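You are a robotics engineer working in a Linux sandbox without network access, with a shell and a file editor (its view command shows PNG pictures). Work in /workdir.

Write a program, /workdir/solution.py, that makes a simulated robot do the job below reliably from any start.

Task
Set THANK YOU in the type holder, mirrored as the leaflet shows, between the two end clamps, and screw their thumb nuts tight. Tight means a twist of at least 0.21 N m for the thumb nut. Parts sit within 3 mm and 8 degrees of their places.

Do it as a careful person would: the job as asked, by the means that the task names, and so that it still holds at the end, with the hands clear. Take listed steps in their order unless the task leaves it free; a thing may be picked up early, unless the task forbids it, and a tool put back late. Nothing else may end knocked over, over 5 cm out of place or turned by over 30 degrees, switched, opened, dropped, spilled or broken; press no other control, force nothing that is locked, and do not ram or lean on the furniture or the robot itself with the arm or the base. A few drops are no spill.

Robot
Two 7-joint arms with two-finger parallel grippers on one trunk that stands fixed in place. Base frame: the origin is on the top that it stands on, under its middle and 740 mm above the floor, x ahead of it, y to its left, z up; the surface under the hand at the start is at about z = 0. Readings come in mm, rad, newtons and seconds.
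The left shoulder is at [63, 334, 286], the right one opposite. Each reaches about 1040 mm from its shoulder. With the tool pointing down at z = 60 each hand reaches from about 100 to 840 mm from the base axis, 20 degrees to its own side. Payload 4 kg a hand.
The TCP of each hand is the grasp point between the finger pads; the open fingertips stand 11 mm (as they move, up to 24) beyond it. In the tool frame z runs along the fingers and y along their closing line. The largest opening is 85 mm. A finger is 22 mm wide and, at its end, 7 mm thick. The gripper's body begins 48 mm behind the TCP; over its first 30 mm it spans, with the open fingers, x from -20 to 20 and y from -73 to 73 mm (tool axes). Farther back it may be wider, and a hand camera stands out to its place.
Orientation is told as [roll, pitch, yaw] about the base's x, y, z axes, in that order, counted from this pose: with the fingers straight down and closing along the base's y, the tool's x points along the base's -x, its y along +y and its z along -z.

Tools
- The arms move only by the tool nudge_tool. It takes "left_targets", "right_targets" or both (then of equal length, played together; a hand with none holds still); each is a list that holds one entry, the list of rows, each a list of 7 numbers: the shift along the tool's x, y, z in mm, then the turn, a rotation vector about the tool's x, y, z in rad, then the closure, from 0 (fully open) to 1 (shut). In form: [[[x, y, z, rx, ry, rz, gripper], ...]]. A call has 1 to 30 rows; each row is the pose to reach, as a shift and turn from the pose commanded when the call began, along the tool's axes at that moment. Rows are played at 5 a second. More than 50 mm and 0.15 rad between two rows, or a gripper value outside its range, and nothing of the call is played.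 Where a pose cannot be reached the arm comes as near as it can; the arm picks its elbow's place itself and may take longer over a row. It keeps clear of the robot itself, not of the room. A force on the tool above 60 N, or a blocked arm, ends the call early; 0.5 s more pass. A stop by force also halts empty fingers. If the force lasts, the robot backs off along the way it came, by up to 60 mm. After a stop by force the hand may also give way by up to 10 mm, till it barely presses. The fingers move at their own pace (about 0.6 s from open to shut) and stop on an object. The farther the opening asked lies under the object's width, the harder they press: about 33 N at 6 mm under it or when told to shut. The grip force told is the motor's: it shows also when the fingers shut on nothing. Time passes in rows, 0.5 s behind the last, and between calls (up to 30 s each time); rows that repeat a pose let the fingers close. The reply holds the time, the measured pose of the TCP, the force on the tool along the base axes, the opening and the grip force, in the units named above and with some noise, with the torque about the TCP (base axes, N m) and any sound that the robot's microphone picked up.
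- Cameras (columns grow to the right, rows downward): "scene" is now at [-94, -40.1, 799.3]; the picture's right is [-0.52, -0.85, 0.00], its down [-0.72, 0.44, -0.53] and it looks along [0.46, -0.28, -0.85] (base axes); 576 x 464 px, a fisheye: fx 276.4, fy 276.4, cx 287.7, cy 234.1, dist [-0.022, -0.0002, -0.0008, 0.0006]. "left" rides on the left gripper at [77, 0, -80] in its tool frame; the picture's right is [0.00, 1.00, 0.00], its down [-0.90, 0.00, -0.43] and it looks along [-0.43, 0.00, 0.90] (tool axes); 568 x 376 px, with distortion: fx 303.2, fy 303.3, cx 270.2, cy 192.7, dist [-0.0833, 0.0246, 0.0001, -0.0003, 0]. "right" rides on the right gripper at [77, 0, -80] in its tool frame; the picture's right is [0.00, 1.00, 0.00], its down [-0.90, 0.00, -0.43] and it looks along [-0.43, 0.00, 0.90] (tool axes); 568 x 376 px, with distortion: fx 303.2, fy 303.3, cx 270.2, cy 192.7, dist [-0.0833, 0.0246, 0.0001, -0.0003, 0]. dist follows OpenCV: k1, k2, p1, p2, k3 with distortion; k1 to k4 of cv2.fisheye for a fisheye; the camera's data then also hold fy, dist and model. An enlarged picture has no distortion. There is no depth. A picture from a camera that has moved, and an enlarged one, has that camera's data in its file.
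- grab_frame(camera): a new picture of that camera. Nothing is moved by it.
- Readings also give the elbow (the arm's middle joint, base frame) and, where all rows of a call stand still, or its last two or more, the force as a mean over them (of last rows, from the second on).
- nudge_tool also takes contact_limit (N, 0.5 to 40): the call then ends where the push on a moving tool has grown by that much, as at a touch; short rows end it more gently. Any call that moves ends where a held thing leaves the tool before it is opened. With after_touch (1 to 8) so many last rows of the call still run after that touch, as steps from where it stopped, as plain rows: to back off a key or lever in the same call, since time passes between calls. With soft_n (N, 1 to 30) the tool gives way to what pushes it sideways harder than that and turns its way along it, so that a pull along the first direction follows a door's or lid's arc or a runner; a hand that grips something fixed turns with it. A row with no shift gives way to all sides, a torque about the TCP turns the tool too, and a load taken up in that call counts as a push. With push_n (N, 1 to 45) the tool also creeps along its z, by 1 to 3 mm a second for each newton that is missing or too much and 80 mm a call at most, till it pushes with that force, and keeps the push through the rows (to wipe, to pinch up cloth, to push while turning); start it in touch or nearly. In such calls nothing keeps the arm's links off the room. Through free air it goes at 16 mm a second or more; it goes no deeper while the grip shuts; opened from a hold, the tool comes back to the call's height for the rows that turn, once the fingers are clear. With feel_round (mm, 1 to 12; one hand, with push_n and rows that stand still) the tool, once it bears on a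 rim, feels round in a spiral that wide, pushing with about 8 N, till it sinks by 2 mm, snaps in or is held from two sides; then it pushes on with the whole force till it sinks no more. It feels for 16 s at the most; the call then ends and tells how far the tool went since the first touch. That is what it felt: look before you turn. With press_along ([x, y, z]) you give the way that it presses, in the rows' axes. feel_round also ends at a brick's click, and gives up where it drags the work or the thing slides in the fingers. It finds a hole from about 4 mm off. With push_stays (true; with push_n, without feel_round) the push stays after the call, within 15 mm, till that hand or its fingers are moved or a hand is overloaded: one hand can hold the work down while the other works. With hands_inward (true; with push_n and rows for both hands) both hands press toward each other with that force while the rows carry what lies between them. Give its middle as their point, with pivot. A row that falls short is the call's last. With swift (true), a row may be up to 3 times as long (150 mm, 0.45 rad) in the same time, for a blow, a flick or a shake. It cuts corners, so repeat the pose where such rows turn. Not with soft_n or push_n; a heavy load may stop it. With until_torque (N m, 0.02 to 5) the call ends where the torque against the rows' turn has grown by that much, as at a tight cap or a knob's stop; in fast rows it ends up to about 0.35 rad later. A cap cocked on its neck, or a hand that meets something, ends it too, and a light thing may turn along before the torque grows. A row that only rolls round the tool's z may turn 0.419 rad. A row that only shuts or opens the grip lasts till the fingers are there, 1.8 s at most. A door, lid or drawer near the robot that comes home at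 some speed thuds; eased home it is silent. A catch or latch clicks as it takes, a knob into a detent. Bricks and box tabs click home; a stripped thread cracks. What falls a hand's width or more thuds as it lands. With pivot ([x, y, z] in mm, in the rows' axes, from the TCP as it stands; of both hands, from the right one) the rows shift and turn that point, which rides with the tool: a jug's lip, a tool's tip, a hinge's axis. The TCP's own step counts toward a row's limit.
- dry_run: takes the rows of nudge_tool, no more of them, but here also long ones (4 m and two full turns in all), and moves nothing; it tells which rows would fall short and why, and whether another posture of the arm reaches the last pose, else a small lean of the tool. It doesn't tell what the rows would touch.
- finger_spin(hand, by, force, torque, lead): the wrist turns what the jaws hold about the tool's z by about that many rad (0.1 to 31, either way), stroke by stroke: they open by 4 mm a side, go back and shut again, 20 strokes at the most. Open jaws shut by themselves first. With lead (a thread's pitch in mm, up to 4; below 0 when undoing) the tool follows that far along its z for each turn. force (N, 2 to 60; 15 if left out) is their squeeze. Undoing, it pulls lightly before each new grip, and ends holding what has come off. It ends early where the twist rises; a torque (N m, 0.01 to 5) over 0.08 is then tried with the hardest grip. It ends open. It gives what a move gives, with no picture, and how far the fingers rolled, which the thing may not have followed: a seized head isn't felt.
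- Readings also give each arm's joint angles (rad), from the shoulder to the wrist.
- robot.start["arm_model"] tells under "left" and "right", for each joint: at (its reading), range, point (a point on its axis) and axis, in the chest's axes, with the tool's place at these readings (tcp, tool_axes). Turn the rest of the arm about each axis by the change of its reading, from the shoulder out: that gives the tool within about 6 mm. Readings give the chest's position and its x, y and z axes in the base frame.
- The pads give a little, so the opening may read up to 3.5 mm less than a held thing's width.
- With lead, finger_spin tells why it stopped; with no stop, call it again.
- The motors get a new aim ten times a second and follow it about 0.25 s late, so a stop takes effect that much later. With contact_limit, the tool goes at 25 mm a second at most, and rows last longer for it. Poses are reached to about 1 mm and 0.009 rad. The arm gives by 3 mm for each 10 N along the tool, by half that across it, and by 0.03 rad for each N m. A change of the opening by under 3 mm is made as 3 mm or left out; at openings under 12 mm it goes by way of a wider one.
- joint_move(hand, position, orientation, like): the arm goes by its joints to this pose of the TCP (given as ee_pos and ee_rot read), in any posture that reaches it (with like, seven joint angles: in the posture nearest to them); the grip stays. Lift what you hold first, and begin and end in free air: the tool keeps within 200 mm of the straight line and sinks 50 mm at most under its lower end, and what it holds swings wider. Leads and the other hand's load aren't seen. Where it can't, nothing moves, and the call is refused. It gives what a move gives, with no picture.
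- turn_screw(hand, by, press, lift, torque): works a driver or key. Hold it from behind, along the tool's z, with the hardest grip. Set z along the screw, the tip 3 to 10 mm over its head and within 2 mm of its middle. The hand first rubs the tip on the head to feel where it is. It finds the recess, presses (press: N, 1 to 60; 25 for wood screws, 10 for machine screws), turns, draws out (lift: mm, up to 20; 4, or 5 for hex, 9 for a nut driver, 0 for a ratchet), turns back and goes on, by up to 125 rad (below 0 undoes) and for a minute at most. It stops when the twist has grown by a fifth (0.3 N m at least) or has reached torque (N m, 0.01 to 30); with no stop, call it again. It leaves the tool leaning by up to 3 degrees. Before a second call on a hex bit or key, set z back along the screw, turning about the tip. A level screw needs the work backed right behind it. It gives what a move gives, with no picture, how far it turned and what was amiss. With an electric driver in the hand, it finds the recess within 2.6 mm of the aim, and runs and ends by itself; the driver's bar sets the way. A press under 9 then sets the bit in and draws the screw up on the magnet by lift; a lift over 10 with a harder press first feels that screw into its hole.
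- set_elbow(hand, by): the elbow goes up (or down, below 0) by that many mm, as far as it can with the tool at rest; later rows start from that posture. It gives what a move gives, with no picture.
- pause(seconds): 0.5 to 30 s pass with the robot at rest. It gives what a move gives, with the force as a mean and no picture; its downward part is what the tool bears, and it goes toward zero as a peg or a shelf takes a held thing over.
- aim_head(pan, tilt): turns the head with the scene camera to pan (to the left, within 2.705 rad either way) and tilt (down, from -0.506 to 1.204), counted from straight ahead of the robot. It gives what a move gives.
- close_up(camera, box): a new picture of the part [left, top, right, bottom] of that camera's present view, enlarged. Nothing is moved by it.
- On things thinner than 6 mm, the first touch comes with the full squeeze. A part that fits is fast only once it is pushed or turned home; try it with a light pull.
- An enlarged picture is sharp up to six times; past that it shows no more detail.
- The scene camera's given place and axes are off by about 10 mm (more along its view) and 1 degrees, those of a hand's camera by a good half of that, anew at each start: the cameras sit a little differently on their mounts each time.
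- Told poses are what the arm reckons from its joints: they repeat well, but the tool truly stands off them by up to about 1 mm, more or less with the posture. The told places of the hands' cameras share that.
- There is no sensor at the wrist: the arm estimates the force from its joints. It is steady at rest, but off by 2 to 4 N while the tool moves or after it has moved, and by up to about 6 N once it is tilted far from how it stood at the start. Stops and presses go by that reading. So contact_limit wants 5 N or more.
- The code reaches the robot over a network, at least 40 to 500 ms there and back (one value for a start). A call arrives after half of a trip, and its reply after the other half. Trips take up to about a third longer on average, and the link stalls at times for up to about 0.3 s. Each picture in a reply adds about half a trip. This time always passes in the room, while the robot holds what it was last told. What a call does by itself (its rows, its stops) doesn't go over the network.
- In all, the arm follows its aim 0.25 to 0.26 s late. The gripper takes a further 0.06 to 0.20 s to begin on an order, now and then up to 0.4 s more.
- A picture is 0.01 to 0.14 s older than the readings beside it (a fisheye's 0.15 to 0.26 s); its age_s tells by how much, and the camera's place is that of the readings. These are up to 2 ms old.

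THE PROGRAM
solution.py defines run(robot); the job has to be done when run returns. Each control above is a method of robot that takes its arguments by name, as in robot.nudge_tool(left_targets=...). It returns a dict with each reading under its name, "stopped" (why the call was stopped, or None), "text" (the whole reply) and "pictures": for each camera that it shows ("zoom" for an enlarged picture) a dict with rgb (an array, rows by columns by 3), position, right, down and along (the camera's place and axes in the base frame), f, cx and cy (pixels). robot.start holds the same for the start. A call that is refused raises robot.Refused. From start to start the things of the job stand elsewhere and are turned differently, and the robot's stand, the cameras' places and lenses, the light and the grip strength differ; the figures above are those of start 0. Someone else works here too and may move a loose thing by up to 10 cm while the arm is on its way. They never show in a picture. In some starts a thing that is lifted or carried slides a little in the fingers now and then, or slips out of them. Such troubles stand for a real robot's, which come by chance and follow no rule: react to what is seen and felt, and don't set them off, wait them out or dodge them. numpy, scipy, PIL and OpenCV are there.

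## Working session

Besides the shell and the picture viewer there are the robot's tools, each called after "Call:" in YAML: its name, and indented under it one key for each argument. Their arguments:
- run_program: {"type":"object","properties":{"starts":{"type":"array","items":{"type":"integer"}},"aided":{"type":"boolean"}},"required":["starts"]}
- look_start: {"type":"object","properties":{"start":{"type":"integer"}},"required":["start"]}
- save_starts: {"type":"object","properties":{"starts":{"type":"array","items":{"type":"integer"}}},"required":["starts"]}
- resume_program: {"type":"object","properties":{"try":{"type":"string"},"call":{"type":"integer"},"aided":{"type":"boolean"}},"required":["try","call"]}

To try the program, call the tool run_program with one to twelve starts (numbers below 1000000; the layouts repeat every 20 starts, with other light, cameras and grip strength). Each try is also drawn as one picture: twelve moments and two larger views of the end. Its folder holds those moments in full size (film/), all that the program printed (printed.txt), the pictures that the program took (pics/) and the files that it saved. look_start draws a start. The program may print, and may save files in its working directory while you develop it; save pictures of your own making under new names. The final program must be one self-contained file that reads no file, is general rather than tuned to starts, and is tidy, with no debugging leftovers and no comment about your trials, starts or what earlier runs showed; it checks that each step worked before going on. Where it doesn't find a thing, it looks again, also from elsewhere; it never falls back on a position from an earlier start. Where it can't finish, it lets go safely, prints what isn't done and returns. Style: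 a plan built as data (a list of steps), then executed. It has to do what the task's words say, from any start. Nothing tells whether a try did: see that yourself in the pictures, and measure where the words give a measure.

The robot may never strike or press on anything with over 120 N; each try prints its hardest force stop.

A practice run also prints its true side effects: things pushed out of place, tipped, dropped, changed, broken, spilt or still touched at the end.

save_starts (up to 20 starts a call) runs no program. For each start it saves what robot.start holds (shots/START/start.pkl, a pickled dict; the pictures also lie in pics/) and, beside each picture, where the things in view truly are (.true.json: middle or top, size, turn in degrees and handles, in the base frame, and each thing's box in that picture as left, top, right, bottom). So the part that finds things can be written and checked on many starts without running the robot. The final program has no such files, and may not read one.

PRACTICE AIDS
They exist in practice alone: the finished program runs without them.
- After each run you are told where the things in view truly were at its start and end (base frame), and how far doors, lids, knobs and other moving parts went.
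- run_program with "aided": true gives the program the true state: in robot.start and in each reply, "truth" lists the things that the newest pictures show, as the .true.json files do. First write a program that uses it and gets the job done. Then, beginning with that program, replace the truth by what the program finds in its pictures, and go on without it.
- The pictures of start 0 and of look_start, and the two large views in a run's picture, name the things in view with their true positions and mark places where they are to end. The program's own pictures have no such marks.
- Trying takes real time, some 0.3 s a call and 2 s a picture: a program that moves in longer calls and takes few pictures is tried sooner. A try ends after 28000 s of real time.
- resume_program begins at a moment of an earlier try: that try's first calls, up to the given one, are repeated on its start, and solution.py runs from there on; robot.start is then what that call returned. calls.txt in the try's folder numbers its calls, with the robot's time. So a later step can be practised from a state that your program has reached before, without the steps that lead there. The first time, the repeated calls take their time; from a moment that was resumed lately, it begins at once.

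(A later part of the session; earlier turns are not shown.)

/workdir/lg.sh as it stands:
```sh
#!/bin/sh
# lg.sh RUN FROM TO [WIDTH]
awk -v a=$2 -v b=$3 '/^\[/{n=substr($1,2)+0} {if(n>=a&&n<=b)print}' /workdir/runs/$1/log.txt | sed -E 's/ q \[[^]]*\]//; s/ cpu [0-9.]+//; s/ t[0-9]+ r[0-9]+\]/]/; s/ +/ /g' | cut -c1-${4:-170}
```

Call:
run_program:
  starts: [190,191,196,198,201,202,203,204,205,206]
  aided: true

```text
start 190: the program ran to its end; ended at 647 s after 400 calls; force stops 0; side effects: none; picture: runs/032_start190/film.png
truly, at the start (base frame, mm): letter t block middle [463.0, -491.0, 14.0], turned -99.0 degrees; letter h block middle [246.0, 69.0, 14.0], turned 5.0 degrees; letter a block middle [424.0, -429.0, 14.0], turned 4.0 degrees; letter n block middle [218.0, -123.0, 14.0], turned -106.0 degrees; letter k block middle [508.0, -190.0, 14.0], turned 129.0 degrees; heart block middle [242.0, -34.0, 14.0], turned 59.0 degrees; letter y block middle [796.0, -335.0, 14.0], turned -64.0 degrees; letter o block middle [325.0, -315.0, 14.0], turned -24.0 degrees; letter u block middle [668.0, -424.0, 14.0], turned 136.0 degrees; heart block middle [437.0, -129.0, 14.0], turned 44.0 degrees; end clamp middle [93.0, -105.0, 5.0], turned 164.0 degrees; end clamp middle [721.0, -511.0, 5.0], turned -69.0 degrees; thumb nut middle [147.0, 118.0, 7.0], turned -35.0 degrees; thumb nut middle [594.0, -479.0, 7.0], turned 8.0 degrees; leaflet middle [581.0, -54.0, 133.0], turned -49.0 degrees
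truly, at the end (base frame, mm): letter t block middle [463.0, -491.0, 14.0], turned -99.0 degrees; letter h block middle [246.0, 69.0, 14.0], turned 5.0 degrees; letter a block middle [426.0, -211.0, 26.0], turned -45.0 degrees; letter n block middle [409.0, -193.0, 26.0], turned -44.0 degrees; letter k block middle [391.0, -175.0, 26.0], turned -45.0 degrees; heart block middle [242.0, -34.0, 14.0], turned 59.0 degrees; letter y block middle [796.0, -335.0, 14.0], turned -64.0 degrees; letter o block middle [325.0, -315.0, 14.0], turned -24.0 degrees; letter u block middle [668.0, -424.0, 14.0], turned 136.0 degrees; heart block middle [437.0, -129.0, 14.0], turned 44.0 degrees; end clamp middle [342.0, -167.0, 17.0], turned 135.0 degrees; end clamp middle [469.0, -293.0, 17.0], turned -45.0 degrees; thumb nut middle [477.0, -301.0, 36.0], turned -47.0 degrees; thumb nut middle [335.0, -160.0, 36.0], turned 15.0 degrees
68 TESTDROP clamp [-157.  -54.   92.]
84 Setback: the clamp does not sit in the fingers as it should.
115 TESTDROP clamp [133.  11.  92.]
142 TESTDROP K [-13.  61.  92.]
171 TESTDROP N [-115.   -4.   92.]
295 TESTDROP A [-1. 28. 92.]
348 TESTDROP nut [89. 35. 92.]
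377 TESTDROP nut [71. 26. 92.]
end 400 647.2

start 191: the program ran to its end; ended at 733 s after 344 calls; force stops 0; side effects: none; picture: runs/032_start191/film.png
truly, at the start (base frame, mm): letter t block middle [167.0, -293.0, 14.0], turned -58.0 degrees; letter h block middle [381.0, -17.0, 14.0], turned 107.0 degrees; letter a block middle [306.0, -512.0, 14.0], turned 108.0 degrees; letter n block middle [247.0, -29.0, 14.0], turned -179.0 degrees; letter k block middle [160.0, -345.0, 14.0], turned -66.0 degrees; heart block middle [211.0, -137.0, 14.0], turned -157.0 degrees; letter y block middle [562.0, -479.0, 14.0], turned 58.0 degrees; letter o block middle [408.0, -97.0, 14.0], turned 54.0 degrees; letter u block middle [248.0, -539.0, 14.0], turned -30.0 degrees; heart block middle [415.0, -236.0, 14.0], turned 99.0 degrees; end clamp middle [154.0, 59.0, 5.0], turned 94.0 degrees; end clamp middle [387.0, -593.0, 5.0], turned 80.0 degrees; thumb nut middle [487.0, 104.0, 7.0], turned -61.0 degrees; thumb nut middle [443.0, -679.0, 7.0], turned -112.0 degrees; leaflet middle [559.0, -227.0, 133.0], turned -94.0 degrees
truly, at the end (base frame, mm): letter t block middle [167.0, -293.0, 14.0], turned -58.0 degrees; letter h block middle [381.0, -17.0, 14.0], turned 107.0 degrees; letter a block middle [352.0, -249.0, 26.0], turned -90.0 degrees; letter n block middle [352.0, -225.0, 26.0], turned 90.0 degrees; letter k block middle [352.0, -201.0, 26.0], turned -90.0 degrees; heart block middle [211.0, -137.0, 14.0], turned -157.0 degrees; letter y block middle [562.0, -479.0, 14.0], turned 58.0 degrees; letter o block middle [408.0, -97.0, 14.0], turned 54.0 degrees; letter u block middle [248.0, -539.0, 14.0], turned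 -30.0 degrees; heart block middle [415.0, -236.0, 14.0], turned 99.0 degrees; end clamp middle [324.0, -160.0, 17.0], turned 90.0 degrees; end clamp middle [324.0, -340.0, 17.0], turned -90.0 degrees; thumb nut middle [324.0, -150.0, 36.0], turned -40.0 degrees; thumb nut middle [324.0, -350.0, 36.0], turned -114.0 degrees
74 TESTDROP clamp [ 57.  27. 101.]
113 TESTDROP clamp [302. 115.  93.]
139 Setback: the fingers did not get hold of the K.
157 TESTDROP K [-62. -85.  91.]
234 TESTDROP N [-77.  16.  91.]
309 TESTDROP nut [-231.  102.   91.]
end 344 733.0

start 196: the program ran to its end; ended at 605 s after 341 calls; force stops 0; side effects: none; picture: runs/032_start196/film.png
truly, at the start (base frame, mm): letter t block middle [411.0, -201.0, 14.0], turned -33.0 degrees; letter h block middle [107.0, 128.0, 14.0], turned -172.0 degrees; letter a block middle [302.0, -379.0, 14.0], turned 89.0 degrees; letter n block middle [282.0, -50.0, 14.0], turned -154.0 degrees; letter k block middle [240.0, -474.0, 14.0], turned -4.0 degrees; heart block middle [161.0, -240.0, 14.0], turned 76.0 degrees; letter y block middle [331.0, -204.0, 14.0], turned 109.0 degrees; letter o block middle [-64.0, -66.0, 14.0], turned -68.0 degrees; letter u block middle [344.0, -76.0, 14.0], turned 22.0 degrees; heart block middle [277.0, 12.0, 14.0], turned -47.0 degrees; end clamp middle [-51.0, 151.0, 5.0], turned -119.0 degrees; end clamp middle [531.0, -348.0, 5.0], turned -45.0 degrees; thumb nut middle [37.0, 232.0, 7.0], turned 97.0 degrees; thumb nut middle [583.0, -267.0, 7.0], turned 137.0 degrees; leaflet middle [399.0, 88.0, 133.0], turned -46.0 degrees
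truly, at the end (base frame, mm): letter t block middle [411.0, -201.0, 14.0], turned -33.0 degrees; letter h block middle [107.0, 128.0, 14.0], turned -172.0 degrees; letter a block middle [213.0, -69.0, 26.0], turned -45.0 degrees; letter n block middle [197.0, -51.0, 26.0], turned -45.0 degrees; letter k block middle [179.0, -34.0, 26.0], turned -45.0 degrees; heart block middle [161.0, -240.0, 14.0], turned 76.0 degrees; letter y block middle [327.0, -206.0, 14.0], turned 115.0 degrees; letter o block middle [-64.0, -66.0, 14.0], turned -68.0 degrees; letter u block middle [344.0, -76.0, 14.0], turned 22.0 degrees; heart block middle [277.0, 12.0, 14.0], turned -47.0 degrees; end clamp middle [257.0, -153.0, 17.0], turned -45.0 degrees; end clamp middle [130.0, -26.0, 17.0], turned 135.0 degrees; thumb nut middle [264.0, -160.0, 36.0], turned 35.0 degrees; thumb nut middle [123.0, -18.0, 36.0], turned -143.0 degrees; leaflet middle [399.0, 88.0, 133.0], turned -46.0 degrees
66 TESTDROP clamp [97. 64. 93.]
120 TESTDROP clamp [76. 16. 91.]
203 TESTDROP N [204.  67.  92.]
274 TESTDROP A [302.  -2.  92.]
end 341 604.5

start 198: the program ran to its end; ended at 781 s after 406 calls; force stops 0; side effects: none; picture: runs/032_start198/film.png
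truly, at the start (base frame, mm): letter t block middle [586.0, -487.0, 14.0], turned 179.0 degrees; letter h block middle [328.0, -306.0, 14.0], turned 38.0 degrees; letter a block middle [476.0, -298.0, 14.0], turned 109.0 degrees; letter n block middle [163.0, -98.0, 14.0], turned 141.0 degrees; letter k block middle [608.0, -407.0, 14.0], turned -88.0 degrees; heart block middle [204.0, 193.0, 14.0], turned 114.0 degrees; letter y block middle [305.0, -462.0, 14.0], turned 43.0 degrees; letter o block middle [65.0, -119.0, 14.0], turned 4.0 degrees; letter u block middle [228.0, -230.0, 14.0], turned -80.0 degrees; heart block middle [51.0, 221.0, 14.0], turned -156.0 degrees; end clamp middle [123.0, 114.0, 5.0], turned 144.0 degrees; end clamp middle [498.0, -401.0, 5.0], turned -66.0 degrees; thumb nut middle [253.0, 115.0, 7.0], turned -112.0 degrees; thumb nut middle [701.0, -334.0, 7.0], turned -108.0 degrees; leaflet middle [509.0, -61.0, 133.0], turned -41.0 degrees
truly, at the end (base frame, mm): letter t block middle [586.0, -487.0, 14.0], turned 179.0 degrees; letter h block middle [328.0, -306.0, 14.0], turned 38.0 degrees; letter a block middle [355.0, -139.0, 26.0], turned -45.0 degrees; letter n block middle [337.0, -122.0, 26.0], turned 136.0 degrees; letter k block middle [320.0, -105.0, 26.0], turned -44.0 degrees; heart block middle [204.0, 193.0, 14.0], turned 114.0 degrees; letter y block middle [305.0, -462.0, 14.0], turned 43.0 degrees; letter o block middle [65.0, -119.0, 14.0], turned 4.0 degrees; letter u block middle [228.0, -230.0, 14.0], turned -80.0 degrees; heart block middle [51.0, 221.0, 14.0], turned -156.0 degrees; end clamp middle [272.0, -96.0, 17.0], turned 136.0 degrees; end clamp middle [399.0, -223.0, 17.0], turned -45.0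 degrees; thumb nut middle [264.0, -89.0, 36.0], turned -109.0 degrees; thumb nut middle [406.0, -231.0, 36.0], turned -70.0 degrees; leaflet middle [509.0, -61.0, 133.0], turned -41.0 degrees
95 TESTDROP K [143.  39.  99.]
131 Setback: the left arm cannot go the way that was planned.
197 TESTDROP N [-49.   2.  91.]
235 Setback: the right arm cannot go the way that was planned.
305 TESTDROP A [43. 32. 92.]
373 TESTDROP nut [141.   0.  96.]
end 406 781.2

start 201: the program ran to its end; ended at 348 s after 231 calls; force stops 0; side effects: none; picture: runs/032_start201/film.png
truly, at the start (base frame, mm): letter t block middle [558.0, -511.0, 14.0], turned -43.0 degrees; letter h block middle [414.0, 127.0, 14.0], turned 176.0 degrees; letter a block middle [231.0, -298.0, 14.0], turned 164.0 degrees; letter n block middle [403.0, 23.0, 14.0], turned 49.0 degrees; letter k block middle [170.0, -256.0, 14.0], turned 129.0 degrees; heart block middle [511.0, 297.0, 14.0], turned 58.0 degrees; letter y block middle [371.0, -353.0, 14.0], turned 92.0 degrees; letter o block middle [146.0, -52.0, 14.0], turned -169.0 degrees; letter u block middle [222.0, -238.0, 14.0], turned 91.0 degrees; heart block middle [238.0, 42.0, 14.0], turned 96.0 degrees; end clamp middle [295.0, 266.0, 5.0], turned 114.0 degrees; end clamp middle [286.0, -492.0, 5.0], turned -74.0 degrees; thumb nut middle [441.0, 216.0, 7.0], turned -88.0 degrees; thumb nut middle [401.0, -523.0, 7.0], turned -26.0 degrees; leaflet middle [561.0, -76.0, 133.0], turned -88.0 degrees
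truly, at the end (base frame, mm): letter t block middle [558.0, -511.0, 14.0], turned -43.0 degrees; letter h block middle [414.0, 127.0, 14.0], turned 176.0 degrees; letter a block middle [352.0, -149.0, 26.0], turned -90.0 degrees; letter n block middle [352.0, -125.0, 26.0], turned 90.0 degrees; letter k block middle [352.0, -101.0, 26.0], turned -90.0 degrees; heart block middle [511.0, 297.0, 14.0], turned 58.0 degrees; letter y block middle [371.0, -353.0, 14.0], turned 92.0 degrees; letter o block middle [146.0, -52.0, 14.0], turned -169.0 degrees; letter u block middle [222.0, -238.0, 14.0], turned 91.0 degrees; heart block middle [238.0, 42.0, 14.0], turned 96.0 degrees; end clamp middle [323.0, -60.0, 17.0], turned 90.0 degrees; end clamp middle [323.0, -240.0, 17.0], turned -90.0 degrees; thumb nut middle [324.0, -250.0, 36.0], turned -77.0 degrees; thumb nut middle [324.0, -50.0, 36.0], turned 108.0 degrees
130 TESTDROP A [54. -7. 92.]
181 TESTDROP nut [-244.   91.   91.]
end 231 347.7

start 202: the program ran to its end; ended at 497 s after 299 calls; force stops 0; side effects: none; picture: runs/032_start202/film.png
truly, at the start (base frame, mm): letter t block middle [178.0, -289.0, 14.0], turned -98.0 degrees; letter h block middle [423.0, -158.0, 14.0], turned -21.0 degrees; letter a block middle [195.0, -233.0, 14.0], turned -44.0 degrees; letter n block middle [172.0, -52.0, 14.0], turned -134.0 degrees; letter k block middle [114.0, -251.0, 14.0], turned -172.0 degrees; heart block middle [87.0, -24.0, 14.0], turned -57.0 degrees; letter y block middle [417.0, -296.0, 14.0], turned 150.0 degrees; letter o block middle [497.0, 82.0, 14.0], turned -78.0 degrees; letter u block middle [330.0, -494.0, 14.0], turned 137.0 degrees; heart block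 middle [427.0, 108.0, 14.0], turned 33.0 degrees; end clamp middle [239.0, 266.0, 5.0], turned 54.0 degrees; end clamp middle [237.0, -493.0, 5.0], turned -53.0 degrees; thumb nut middle [363.0, 99.0, 7.0], turned 157.0 degrees; thumb nut middle [518.0, -484.0, 7.0], turned -109.0 degrees; leaflet middle [566.0, -181.0, 133.0], turned -90.0 degrees
truly, at the end (base frame, mm): letter t block middle [178.0, -289.0, 14.0], turned -98.0 degrees; letter h block middle [423.0, -158.0, 14.0], turned -21.0 degrees; letter a block middle [352.0, -149.0, 26.0], turned -90.0 degrees; letter n block middle [353.0, -125.0, 26.0], turned -90.0 degrees; letter k block middle [352.0, -101.0, 26.0], turned -90.0 degrees; heart block middle [87.0, -24.0, 14.0], turned -57.0 degrees; letter y block middle [417.0, -296.0, 14.0], turned 150.0 degrees; letter o block middle [497.0, 82.0, 14.0], turned -78.0 degrees; letter u block middle [330.0, -494.0, 14.0], turned 137.0 degrees; heart block middle [427.0, 108.0, 14.0], turned 33.0 degrees; end clamp middle [325.0, -60.0, 17.0], turned 90.0 degrees; end clamp middle [325.0, -240.0, 17.0], turned -90.0 degrees; thumb nut middle [324.0, -50.0, 36.0], turned -176.0 degrees; thumb nut middle [324.0, -250.0, 36.0], turned -30.0 degrees
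103 SLIP right [377.0, -389.3, 91.9]
103 Setback: the right arm did not get through: stopped in row 2 (right hand): the held thing left the t
133 TESTDROP K [  27. -188.   92.]
160 TESTDROP N [-41. -39.  91.]
197 TESTDROP A [ 33. -22.  92.]
253 TESTDROP nut [129.   1.  93.]
end 299 496.7

start 203: the program ran to its end; ended at 565 s after 329 calls; force stops 0; side effects: none; picture: runs/032_start203/film.png
truly, at the start (base frame, mm): letter t block middle [347.0, -140.0, 14.0], turned 12.0 degrees; letter h block middle [272.0, 457.0, 14.0], turned -172.0 degrees; letter a block middle [236.0, -167.0, 14.0], turned -31.0 degrees; letter n block middle [169.0, 346.0, 14.0], turned -40.0 degrees; letter k block middle [216.0, 153.0, 14.0], turned -61.0 degrees; heart block middle [402.0, 698.0, 14.0], turned 5.0 degrees; letter y block middle [445.0, 267.0, 14.0], turned -23.0 degrees; letter u block middle [442.0, 6.0, 14.0], turned 130.0 degrees; heart block middle [337.0, 463.0, 14.0], turned 160.0 degrees; end clamp middle [301.0, -6.0, 5.0], turned -66.0 degrees; thumb nut middle [446.0, 540.0, 7.0], turned 73.0 degrees; thumb nut middle [423.0, -119.0, 7.0], turned 56.0 degrees; leaflet middle [592.0, 268.0, 133.0], turned -88.0 degrees
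truly, at the end (base frame, mm): letter t block middle [347.0, -140.0, 14.0], turned 12.0 degrees; letter h block middle [272.0, 457.0, 14.0], turned -172.0 degrees; letter a block middle [353.0, 250.0, 26.0], turned -90.0 degrees; letter n block middle [353.0, 274.0, 26.0], turned -90.0 degrees; letter k block middle [353.0, 299.0, 26.0], turned -90.0 degrees; letter y block middle [445.0, 267.0, 14.0], turned -23.0 degrees; letter o block middle [151.0, 419.0, 14.0], turned -79.0 degrees; letter u block middle [442.0, 6.0, 14.0], turned 130.0 degrees; heart block middle [340.0, 473.0, 14.0], turned 154.0 degrees; end clamp middle [325.0, 160.0, 17.0], turned -90.0 degrees; end clamp middle [324.0, 340.0, 17.0], turned 90.0 degrees; thumb nut middle [324.0, 350.0, 36.0], turned 81.0 degrees; thumb nut middle [324.0, 150.0, 36.0], turned 58.0 degrees
79 TESTDROP clamp [-134.    3.   92.]
102 Setback: the fingers did not get hold of the clamp.
162 TESTDROP K [-23.  -1.  92.]
209 SLIP right [175.8, 341.1, 91.9]
209 Setback: the right arm did not get through: stopped in row 2 (right hand): the held thing left the t
227 TESTDROP N [ -58. -122.   92.]
262 Setback: the A does not sit in the fingers as it should.
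292 TESTDROP nut [-150.   51.   92.]
end 329 565.0

start 204: the program ran to its end; ended at 394 s after 219 calls; force stops 0; side effects: none; picture: runs/032_start204/film.png
truly, at the start (base frame, mm): letter t block middle [515.0, -546.0, 14.0], turned -102.0 degrees; letter h block middle [512.0, -189.0, 14.0], turned -141.0 degrees; letter a block middle [601.0, -404.0, 14.0], turned -20.0 degrees; letter n block middle [483.0, -396.0, 14.0], turned -82.0 degrees; letter k block middle [304.0, -385.0, 14.0], turned -59.0 degrees; heart block middle [224.0, -123.0, 14.0], turned 58.0 degrees; letter y block middle [402.0, -499.0, 14.0], turned -91.0 degrees; letter o block middle [345.0, -71.0, 14.0], turned -13.0 degrees; letter u block middle [569.0, -318.0, 14.0], turned 134.0 degrees; heart block middle [152.0, -139.0, 14.0], turned 171.0 degrees; end clamp middle [210.0, 7.0, 5.0], turned 132.0 degrees; end clamp middle [641.0, -526.0, 5.0], turned -35.0 degrees; thumb nut middle [271.0, 144.0, 7.0], turned -156.0 degrees; leaflet middle [596.0, -40.0, 133.0], turned -45.0 degrees
truly, at the end (base frame, mm): letter t block middle [515.0, -546.0, 14.0], turned -102.0 degrees; letter h block middle [512.0, -189.0, 14.0], turned -141.0 degrees; letter a block middle [425.0, -209.0, 26.0], turned -45.0 degrees; letter n block middle [408.0, -192.0, 26.0], turned -45.0 degrees; letter k block middle [391.0, -176.0, 26.0], turned -44.0 degrees; heart block middle [224.0, -123.0, 14.0], turned 58.0 degrees; letter y block middle [402.0, -499.0, 14.0], turned -91.0 degrees; letter o block middle [345.0, -71.0, 14.0], turned -13.0 degrees; letter u block middle [569.0, -318.0, 14.0], turned 134.0 degrees; heart block middle [152.0, -139.0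, 14.0], turned 171.0 degrees; end clamp middle [343.0, -167.0, 17.0], turned 136.0 degrees; end clamp middle [470.0, -293.0, 17.0], turned -45.0 degrees; thumb nut middle [335.0, -160.0, 36.0], turned -147.0 degrees; thumb nut middle [477.0, -301.0, 36.0], turned 119.0 degrees; leaflet middle [596.0, -40.0, 133.0], turned -45.0 degrees
64 TESTDROP clamp [-229.   14.   92.]
165 TESTDROP nut [-187.   84.   92.]
end 219 393.7

start 205: the program ran to its end; ended at 410 s after 249 calls; force stops 0; side effects: none; picture: runs/032_start205/film.png
truly, at the start (base frame, mm): letter t block middle [308.0, -265.0, 14.0], turned -82.0 degrees; letter h block middle [703.0, 309.0, 14.0], turned 53.0 degrees; letter a block middle [289.0, -55.0, 14.0], turned -20.0 degrees; letter n block middle [540.0, 201.0, 14.0], turned 40.0 degrees; letter k block middle [170.0, 85.0, 14.0], turned 61.0 degrees; heart block middle [479.0, 145.0, 14.0], turned -74.0 degrees; letter y block middle [11.0, 171.0, 14.0], turned -144.0 degrees; letter o block middle [572.0, 248.0, 14.0], turned 54.0 degrees; letter u block middle [321.0, 1.0, 14.0], turned 28.0 degrees; heart block middle [393.0, 332.0, 14.0], turned -26.0 degrees; end clamp middle [502.0, 438.0, 5.0], turned 127.0 degrees; end clamp middle [92.0, -95.0, 5.0], turned -108.0 degrees; thumb nut middle [688.0, 398.0, 7.0], turned 155.0 degrees; thumb nut middle [184.0, -40.0, 7.0], turned 169.0 degrees; leaflet middle [525.0, -30.0, 133.0], turned -135.0 degrees
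truly, at the end (base frame, mm): letter t block middle [308.0, -265.0, 14.0], turned -82.0 degrees; letter h block middle [703.0, 309.0, 14.0], turned 53.0 degrees; letter a block middle [355.0, 140.0, 26.0], turned -135.0 degrees; letter n block middle [372.0, 156.0, 26.0], turned 45.0 degrees; letter k block middle [389.0, 174.0, 26.0], turned -135.0 degrees; heart block middle [479.0, 145.0, 14.0], turned -74.0 degrees; letter y block middle [11.0, 171.0, 14.0], turned -144.0 degrees; letter o block middle [572.0, 248.0, 14.0], turned 54.0 degrees; letter u block middle [321.0, 1.0, 14.0], turned 28.0 degrees; heart block middle [393.0, 332.0, 14.0], turned -26.0 degrees; end clamp middle [399.0, 224.0, 17.0], turned 45.0 degrees; end clamp middle [272.0, 97.0, 17.0], turned -135.0 degrees; thumb nut middle [264.0, 89.0, 36.0], turned 137.0 degrees; thumb nut middle [406.0, 231.0, 36.0], turned -179.0 degrees; leaflet middle [525.0, -30.0, 133.0], turned -135.0 degrees
77 TESTDROP clamp [166.  23.  92.]
90 Setback: the clamp does not sit in the fingers as it should.
93 Setback: the spot on the table is taken.
139 TESTDROP N [-78.  69.  92.]
171 TESTDROP A [-1. 28. 92.]
end 249 409.7

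start 206: the program ran to its end; ended at 788 s after 461 calls; force stops 0; side effects: none; picture: runs/032_start206/film.png
truly, at the start (base frame, mm): letter t block middle [394.0, -374.0, 14.0], turned 144.0 degrees; letter h block middle [25.0, -254.0, 14.0], turned -155.0 degrees; letter a block middle [387.0, -59.0, 14.0], turned 1.0 degrees; letter n block middle [485.0, -139.0, 14.0], turned 66.0 degrees; letter k block middle [245.0, -325.0, 14.0], turned -121.0 degrees; heart block middle [105.0, 151.0, 14.0], turned 161.0 degrees; letter y block middle [471.0, -345.0, 14.0], turned -24.0 degrees; letter o block middle [127.0, -100.0, 14.0], turned -144.0 degrees; letter u block middle [681.0, -344.0, 14.0], turned -133.0 degrees; heart block middle [253.0, 84.0, 14.0], turned 157.0 degrees; end clamp middle [144.0, 33.0, 5.0], turned 124.0 degrees; end clamp middle [558.0, -514.0, 5.0], turned -74.0 degrees; thumb nut middle [145.0, 241.0, 7.0], turned 153.0 degrees; thumb nut middle [559.0, -360.0, 7.0], turned 176.0 degrees; leaflet middle [543.0, 16.0, 133.0], turned -47.0 degrees
truly, at the end (base frame, mm): letter t block middle [394.0, -374.0, 14.0], turned 144.0 degrees; letter h block middle [25.0, -254.0, 14.0], turned -155.0 degrees; letter a block middle [355.0, -139.0, 26.0], turned -45.0 degrees; letter n block middle [338.0, -122.0, 26.0], turned -44.0 degrees; letter k block middle [321.0, -104.0, 26.0], turned -45.0 degrees; heart block middle [105.0, 151.0, 14.0], turned 161.0 degrees; letter y block middle [471.0, -345.0, 14.0], turned -24.0 degrees; letter o block middle [127.0, -100.0, 14.0], turned -144.0 degrees; letter u block middle [681.0, -344.0, 14.0], turned -133.0 degrees; heart block middle [253.0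, 83.0, 14.0], turned 156.0 degrees; end clamp middle [272.0, -96.0, 17.0], turned 135.0 degrees; end clamp middle [399.0, -223.0, 17.0], turned -45.0 degrees; thumb nut middle [386.0, -3.0, 15.0], turned -159.0 degrees; thumb nut middle [264.0, -89.0, 36.0], turned -92.0 degrees; leaflet middle [543.0, 16.0, 133.0], turned -47.0 degrees
74 TESTDROP clamp [14. 48. 92.]
114 TESTDROP N [ 18. -33.  92.]
254 TESTDROP nut [-144.   83.   94.]
296 SLIP left [295.3, -32.2, 91.8]
296 Setback: the left arm did not get through: stopped in row 4 (left hand): the held thing left the too
459 Giving up: all attempts to screw the nut at x 100, y 0 have failed.
end 461 788.1
```

```bash
cd /workdir; ls; wc -l src/*.py
```

```text
brief.sh
build.sh
dbg.py
ed.py
explib.py
lg.sh
mont.py
pics
pv.py
runs
shots
sol.py
solution.py
src
start0
tmp
vis.py
  310 src/a_head.py
  391 src/b_vision.py
  244 src/c_arm.py
  347 src/d_room.py
  535 src/e_job.py
  107 src/z_debug.py
 1934 total
```

```bash
cd /workdir; ./lg.sh 032_start206 296 460 220 | grep -i 'locate\|plan\|EXAM\|SEARCH\|Setback\|fail' | head -80
```

```text
Setback: the left arm did not get through: stopped in row 4 (left hand): the held thing left the tool; the commanded pose is now the measured one.
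[297] SEARCH nut 1
[300] EXAMINE nut [388.62 0.19 14.05]
[309] plan screw the nut at x 100, y 0: left final pick [386.15 -1.58 27.06 0.79 -0. ] put [ 407.15 -228.92 48.96 2.83 -0. ]
[312] EXAMINE nut [386.15 -1.58 7.05]
[324] plan screw the nut at x 100, y 0: left RELOC pick [383.2 -7.36 28.77 3.93 0.2 ] put [155.34 2.22 28.85 3.6 0.2 ]
[327] EXAMINE nut [386.5 -4.05 7.05]
[336] plan screw the nut at x 100, y 0: left RELOC pick [383.55 -4.17 28.77 0.79 -0.2 ] put [ 240.33 -252.29 28.72 0.46 -0.2 ]
[339] EXAMINE nut [386.85 -0.87 7.05]
[345] plan screw the nut at x 100, y 0: left RELOC pick [386.15 -10.02 32.18 1.57 -0.4 ] put [158.96 -4.83 32.26 1.51 -0.4 ]
[348] plan screw the nut at x 100, y 0: left RELOC pick [376.21 -5.83 27.58 0. -0.7 ] put [ 214.2 -201.75 25.03 0.46 0.87]
[351] EXAMINE nut [386.86 -5.82 7.01]
[361] plan screw the nut at x 100, y 0: left RELOC pick [386.15 -10.02 32.18 1.57 -0.4 ] put [158.96 -4.83 32.26 1.51 -0.4 ]
[364] plan screw the nut at x 100, y 0: left RELOC pick [374.49 -3.71 26.78 0. -0.8 ] put [170.94 10. 26.85 0.46 0.77]
[368] EXAMINE nut [386.86 -3.7 7.01]
[377] plan screw the nut at x 100, y 0: left RELOC pick [386.15 -10.02 32.18 1.57 -0.4 ] put [158.96 -4.83 32.26 1.51 -0.4 ]
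[380] plan screw the nut at x 100, y 0: left RELOC pick [378.12 -12.45 26.78 3.93 0.8 ] put [ 213.49 -202.1 26.69 3.6 -0.77]
[386] EXAMINE nut [386.86 -3.7 7.01]
[395] plan screw the nut at x 100, y 0: left RELOC pick [384.47 -9.78 29.94 4.71 0.3 ] put [ 195.81 -210.89 30.23 3.6 0.3 ]
[400] plan screw the nut at x 100, y 0: left RELOC pick [377.73 -12.13 25.74 3.93 0.9 ] put [ 212.56 -202.57 28.24 3.6 -0.67]
[403] EXAMINE nut [387.56 -2.28 7.01]
[412] plan screw the nut at x 100, y 0: left RELOC pick [384.47 -4.24 33.24 4.71 0. ] put [159.48 4.27 33.63 4.65 0. ]
[417] plan screw the nut at x 100, y 0: right RELOC pick [376.21 -3.71 27.58 6.28 -0.7 ] put [ 580.48 -351.23 24.82 4.65 0.87]
[427] EXAMINE nut [386.86 -3.7 7.01]
[439] plan screw the nut at x 100, y 0: left RELOC pick [386.86 -12.15 32.18 4.71 0.4 ] put [ 278.78 -296.69 32.1 3.6 0.4 ]
[442] EXAMINE nut [386.85 -2.99 7.05]
[456] plan screw the nut at x 100, y 0: left RELOC pick [386.15 -10.73 32.18 1.57 -0.4 ] put [158.96 -4.83 32.26 1.51 -0.4 ]
Giving up: all attempts to screw the nut at x 100, y 0 have failed.
```

```bash
cd /workdir; ./lg.sh 032_start206 296 352 240 | head -120; ls runs | tail -12; ls runs/032_start206/pics | sed -n '1,400p' | awk -F_ '$1>=296 && $1<=330' | grep png | tr '\n' ' '
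```

```text
[296] nudge l 4 [295.3, -32.2, 91.8] [0.005, 0.899, -2.356] F [-4.4, -1.8, -1.6] w 0.0 1.8 ['stopped in row 4 (left hand): the held thing left the tool; the commanded pose is now the measured one']
Setback: the left arm did not get through: stopped in row 4 (left hand): the held thing left the tool; the commanded pose is now the measured one.
[297] nudge l 1 [295.5, -32.1, 91.7] [0.003, 0.899, -2.356] F [-4.2, -2.1, -1.6] w 38.8 1.2 
[297] SEARCH nut 1
[299] nudge l 16 [353.4, 0.2, 220.3] [-0.002, 0.002, -2.615] F [-2.5, -0.2, -2.0] w 38.8 4.1 
[300] notice heart[254, 85, 153] | H O T U Y heart heart unseen 199
[300] blobs 2 [[389.0, 0.0], [391.0, 2.0]]
[300] EXAMINE nut [388.62 0.19 14.05]
[302] nudge l 3 [446.5, 33.4, 219.2] [-0.002, -0.002, -2.622] F [-2.5, -1.5, -0.9] w 38.8 1.3 
[303] fit share 0.25 n 25 d [ 0.76 -0.35 0. -0. -0. -0.03] at [452.17 53.54 0.05 -0.79]
[303] notice heart[256, 85, 153] | H O T U Y heart heart unseen 199
[303] blobs 1 [[389.0, 0.0]]
[305] nudge l 8 [446.4, -33.7, 219.7] [0.002, -0.002, 2.616] F [-1.7, 0.1, -0.4] w 38.8 2.1 
[306] fit share 1.00 n 72 d [ 0.49 0.2 0. 0. 0.01 -17.5 ] at [237.12 -89.19 0.06 -1.09]
[306] notice nut[386, -1, -45] | H O T U Y heart heart nut unseen 196
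[306] blobs 3 [[387.0, -2.0], [431.0, 127.0], [433.0, 130.0]]
[308] nudge l 8 [387.8, -67.4, 219.4] [-0.004, -0.002, 1.571] F [-0.7, 0.7, -1.8] w 38.8 2.1 
[309] fit share 0.31 n 23 d [-1.43 0.24 0. 0.02 0. -0.02] at [553.85 176.83 0.07 -0.79]
[309] fit share 0.15 n 17 d [-0.51 0.37 0. -0. 0. 0.01] at [ 242.92 -120.89 0.05 -0.78]
[309] notice heart[254, 84, 162] nut[386, -2, -45] | H O T U Y heart heart nut unseen 193
[309] plan screw the nut at x 100, y 0: left final pick [386.15 -1.58 27.06 0.79 -0. ] put [ 407.15 -228.92 48.96 2.83 -0. ]
[311] nudge l 6 [386.0, -2.5, 91.8] [-0.004, 0.005, 0.785] F [-1.2, 0.1, 1.2] w 38.8 1.4 
[312] fit share 0.26 n 27 d [-1.43 -0.94 0. 0. -0. 0.03] at [425.82 26.02 0.05 -0.78]
[312] notice | H O T U Y heart heart unseen 193
[312] EXAMINE nut [386.15 -1.58 7.05]
[314] nudge l 2 [369.5, -30.9, 150.3] [-0.002, -0.002, 1.051] F [-1.8, -2.8, -0.5] w 38.8 1.0 
[315] fit share 0.67 n 70 d [ 1.04 -0.51 -0. 0. -0.01 0.02] at [386.88 -3.03 0.04 -0.78]
[315] notice heart[254, 84, 162] | H O T U Y heart heart unseen 196
[315] blobs 1 [[389.0, 0.0]]
[317] nudge l 8 [402.1, -30.6, 150.0] [0.0, 0.002, 2.1] F [-0.2, -0.9, -0.9] w 38.8 2.2 
[318] notice nut[386, -1, -45] | H O T U Y heart heart nut unseen 194
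[318] blobs 3 [[387.0, -2.0], [488.0, 210.0], [480.0, 176.0]]
[320] nudge l 8 [419.1, -2.0, 150.0] [0.0, 0.002, -3.138] F [-1.9, -0.9, -1.1] w 38.8 2.0 
[321] notice | H O T U Y heart heart unseen 194
[321] blobs 2 [[389.0, 0.0], [433.0, 100.0]]
[323] nudge l 10 [419.0, 56.1, 220.2] [0.001, -0.005, -2.096] F [-1.6, 1.0, 0.6] w 38.8 2.5 
[324] notice heart[255, 85, 153] nut[386, -4, -45] | H O T U Y heart heart nut unseen 194
[324] plan screw the nut at x 100, y 0: left RELOC pick [383.2 -7.36 28.77 3.93 0.2 ] put [155.34 2.22 28.85 3.6 0.2 ]
[326] nudge l 6 [374.0, -16.0, 92.6] [0.0, 0.199, -2.356] F [-2.7, 0.1, -0.9] w 38.8 2.3 
[327] notice | H O T U Y heart heart unseen 194
[327] EXAMINE nut [386.5 -4.05 7.05]
[329] nudge l 6 [420.5, 53.3, 219.2] [0.001, 0.002, -2.095] F [-1.5, -1.0, -0.6] w 38.8 2.4 
[330] notice heart[255, 85, 153] nut[387, -4, -45] | H O T U Y heart heart nut unseen 199
[330] blobs 1 [[389.0, 0.0]]
[332] nudge l 8 [452.8, -4.1, 219.2] [0.0, -0.005, 3.14] F [-0.7, -1.1, -1.3] w 38.8 2.1 
[333] fit share 0.53 n 42 d [-0.86 -0.45 0. -0.02 -0. 13.38] at [ 381.42 -154.38 -0.01 -0.55]
[333] notice | H O T U Y heart heart unseen 195
[333] blobs 1 [[391.0, -2.0]]
[335] nudge l 8 [419.5, -61.5, 219.6] [0.0, -0.002, 2.094] F [-0.7, -2.0, 1.0] w 38.8 1.7 
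[336] fit share 0.42 n 32 d [ -1.14 0.37 0. -0.01 0. -12.17] at [ 377.91 -158.9 -0.01 -1. ]
[336] notice nut[387, -1, -45] | H O T U Y heart heart nut unseen 194
[336] plan screw the nut at x 100, y 0: left RELOC pick [383.55 -4.17 28.77 0.79 -0.2 ] put [ 240.33 -252.29 28.72 0.46 -0.2 ]
[338] nudge l 10 [374.1, -14.4, 91.8] [-0.004, -0.197, 0.787] F [-3.6, -1.0, -3.2] w 38.8 2.7 
[339] notice | H O T U Y heart heart unseen 194
[339] EXAMINE nut [386.85 -0.87 7.05]
[341] nudge l 3 [370.8, -29.1, 150.9] [-0.003, 0.002, 1.049] F [-2.4, -0.5, -2.0] w 38.8 1.0 
[342] notice heart[254, 84, 153] nut[387, 0, -45] | H O T U Y heart heart nut unseen 195
[342] blobs 1 [[389.0, 0.0]]
[344] nudge l 8 [403.1, -29.7, 150.1] [0.002, -0.005, 2.094] F [-1.1, -0.6, -1.3] w 38.8 2.0 
[345] notice nut[386, -1, -45] | H O T U Y heart heart nut unseen 194
[345] plan screw the nut at x 100, y 0: left RELOC pick [386.15 -10.02 32.18 1.57 -0.4 ] put [158.96 -4.83 32.26 1.51 -0.4 ]
[347] nudge l 7 [386.2, -35.6, 91.2] [0.0, -0.396, 1.567] F [-3.6, -1.7, -1.1] w 38.8 1.4 
[348] notice heart[255, 81, 162] nut[387, -6, -45] | H O T U Y heart heart nut unseen 194
[348] fit share 0.38 n 65 d [ 2.05 -1.15 -0.01 0.01 -0. -0.02] at [387.49 -8.08 0.03 -0.79]
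[348] plan screw the nut at x 100, y 0: left RELOC pick [376.21 -5.83 27.58 0. -0.7 ] put [ 214.2 -201.75 25.03 0.46 0.87]
[350] nudge l 12 [322.5, -6.2, 92.0] [0.007, -0.705, -0.002] F [-3.1, -2.8, -2.5] w 38.8 2.0 
[351] notice | H O T U Y heart heart unseen 194
[351] EXAMINE nut [386.86 -5.82 7.01]
031_start199
031_start200
032_start190
032_start191
032_start196
032_start198
032_start201
032_start202
032_start203
032_start204
032_start205
032_start206
303_left.png 313_left.png 316_left.png 319_left.png 322_left.png 326_left.png 
```

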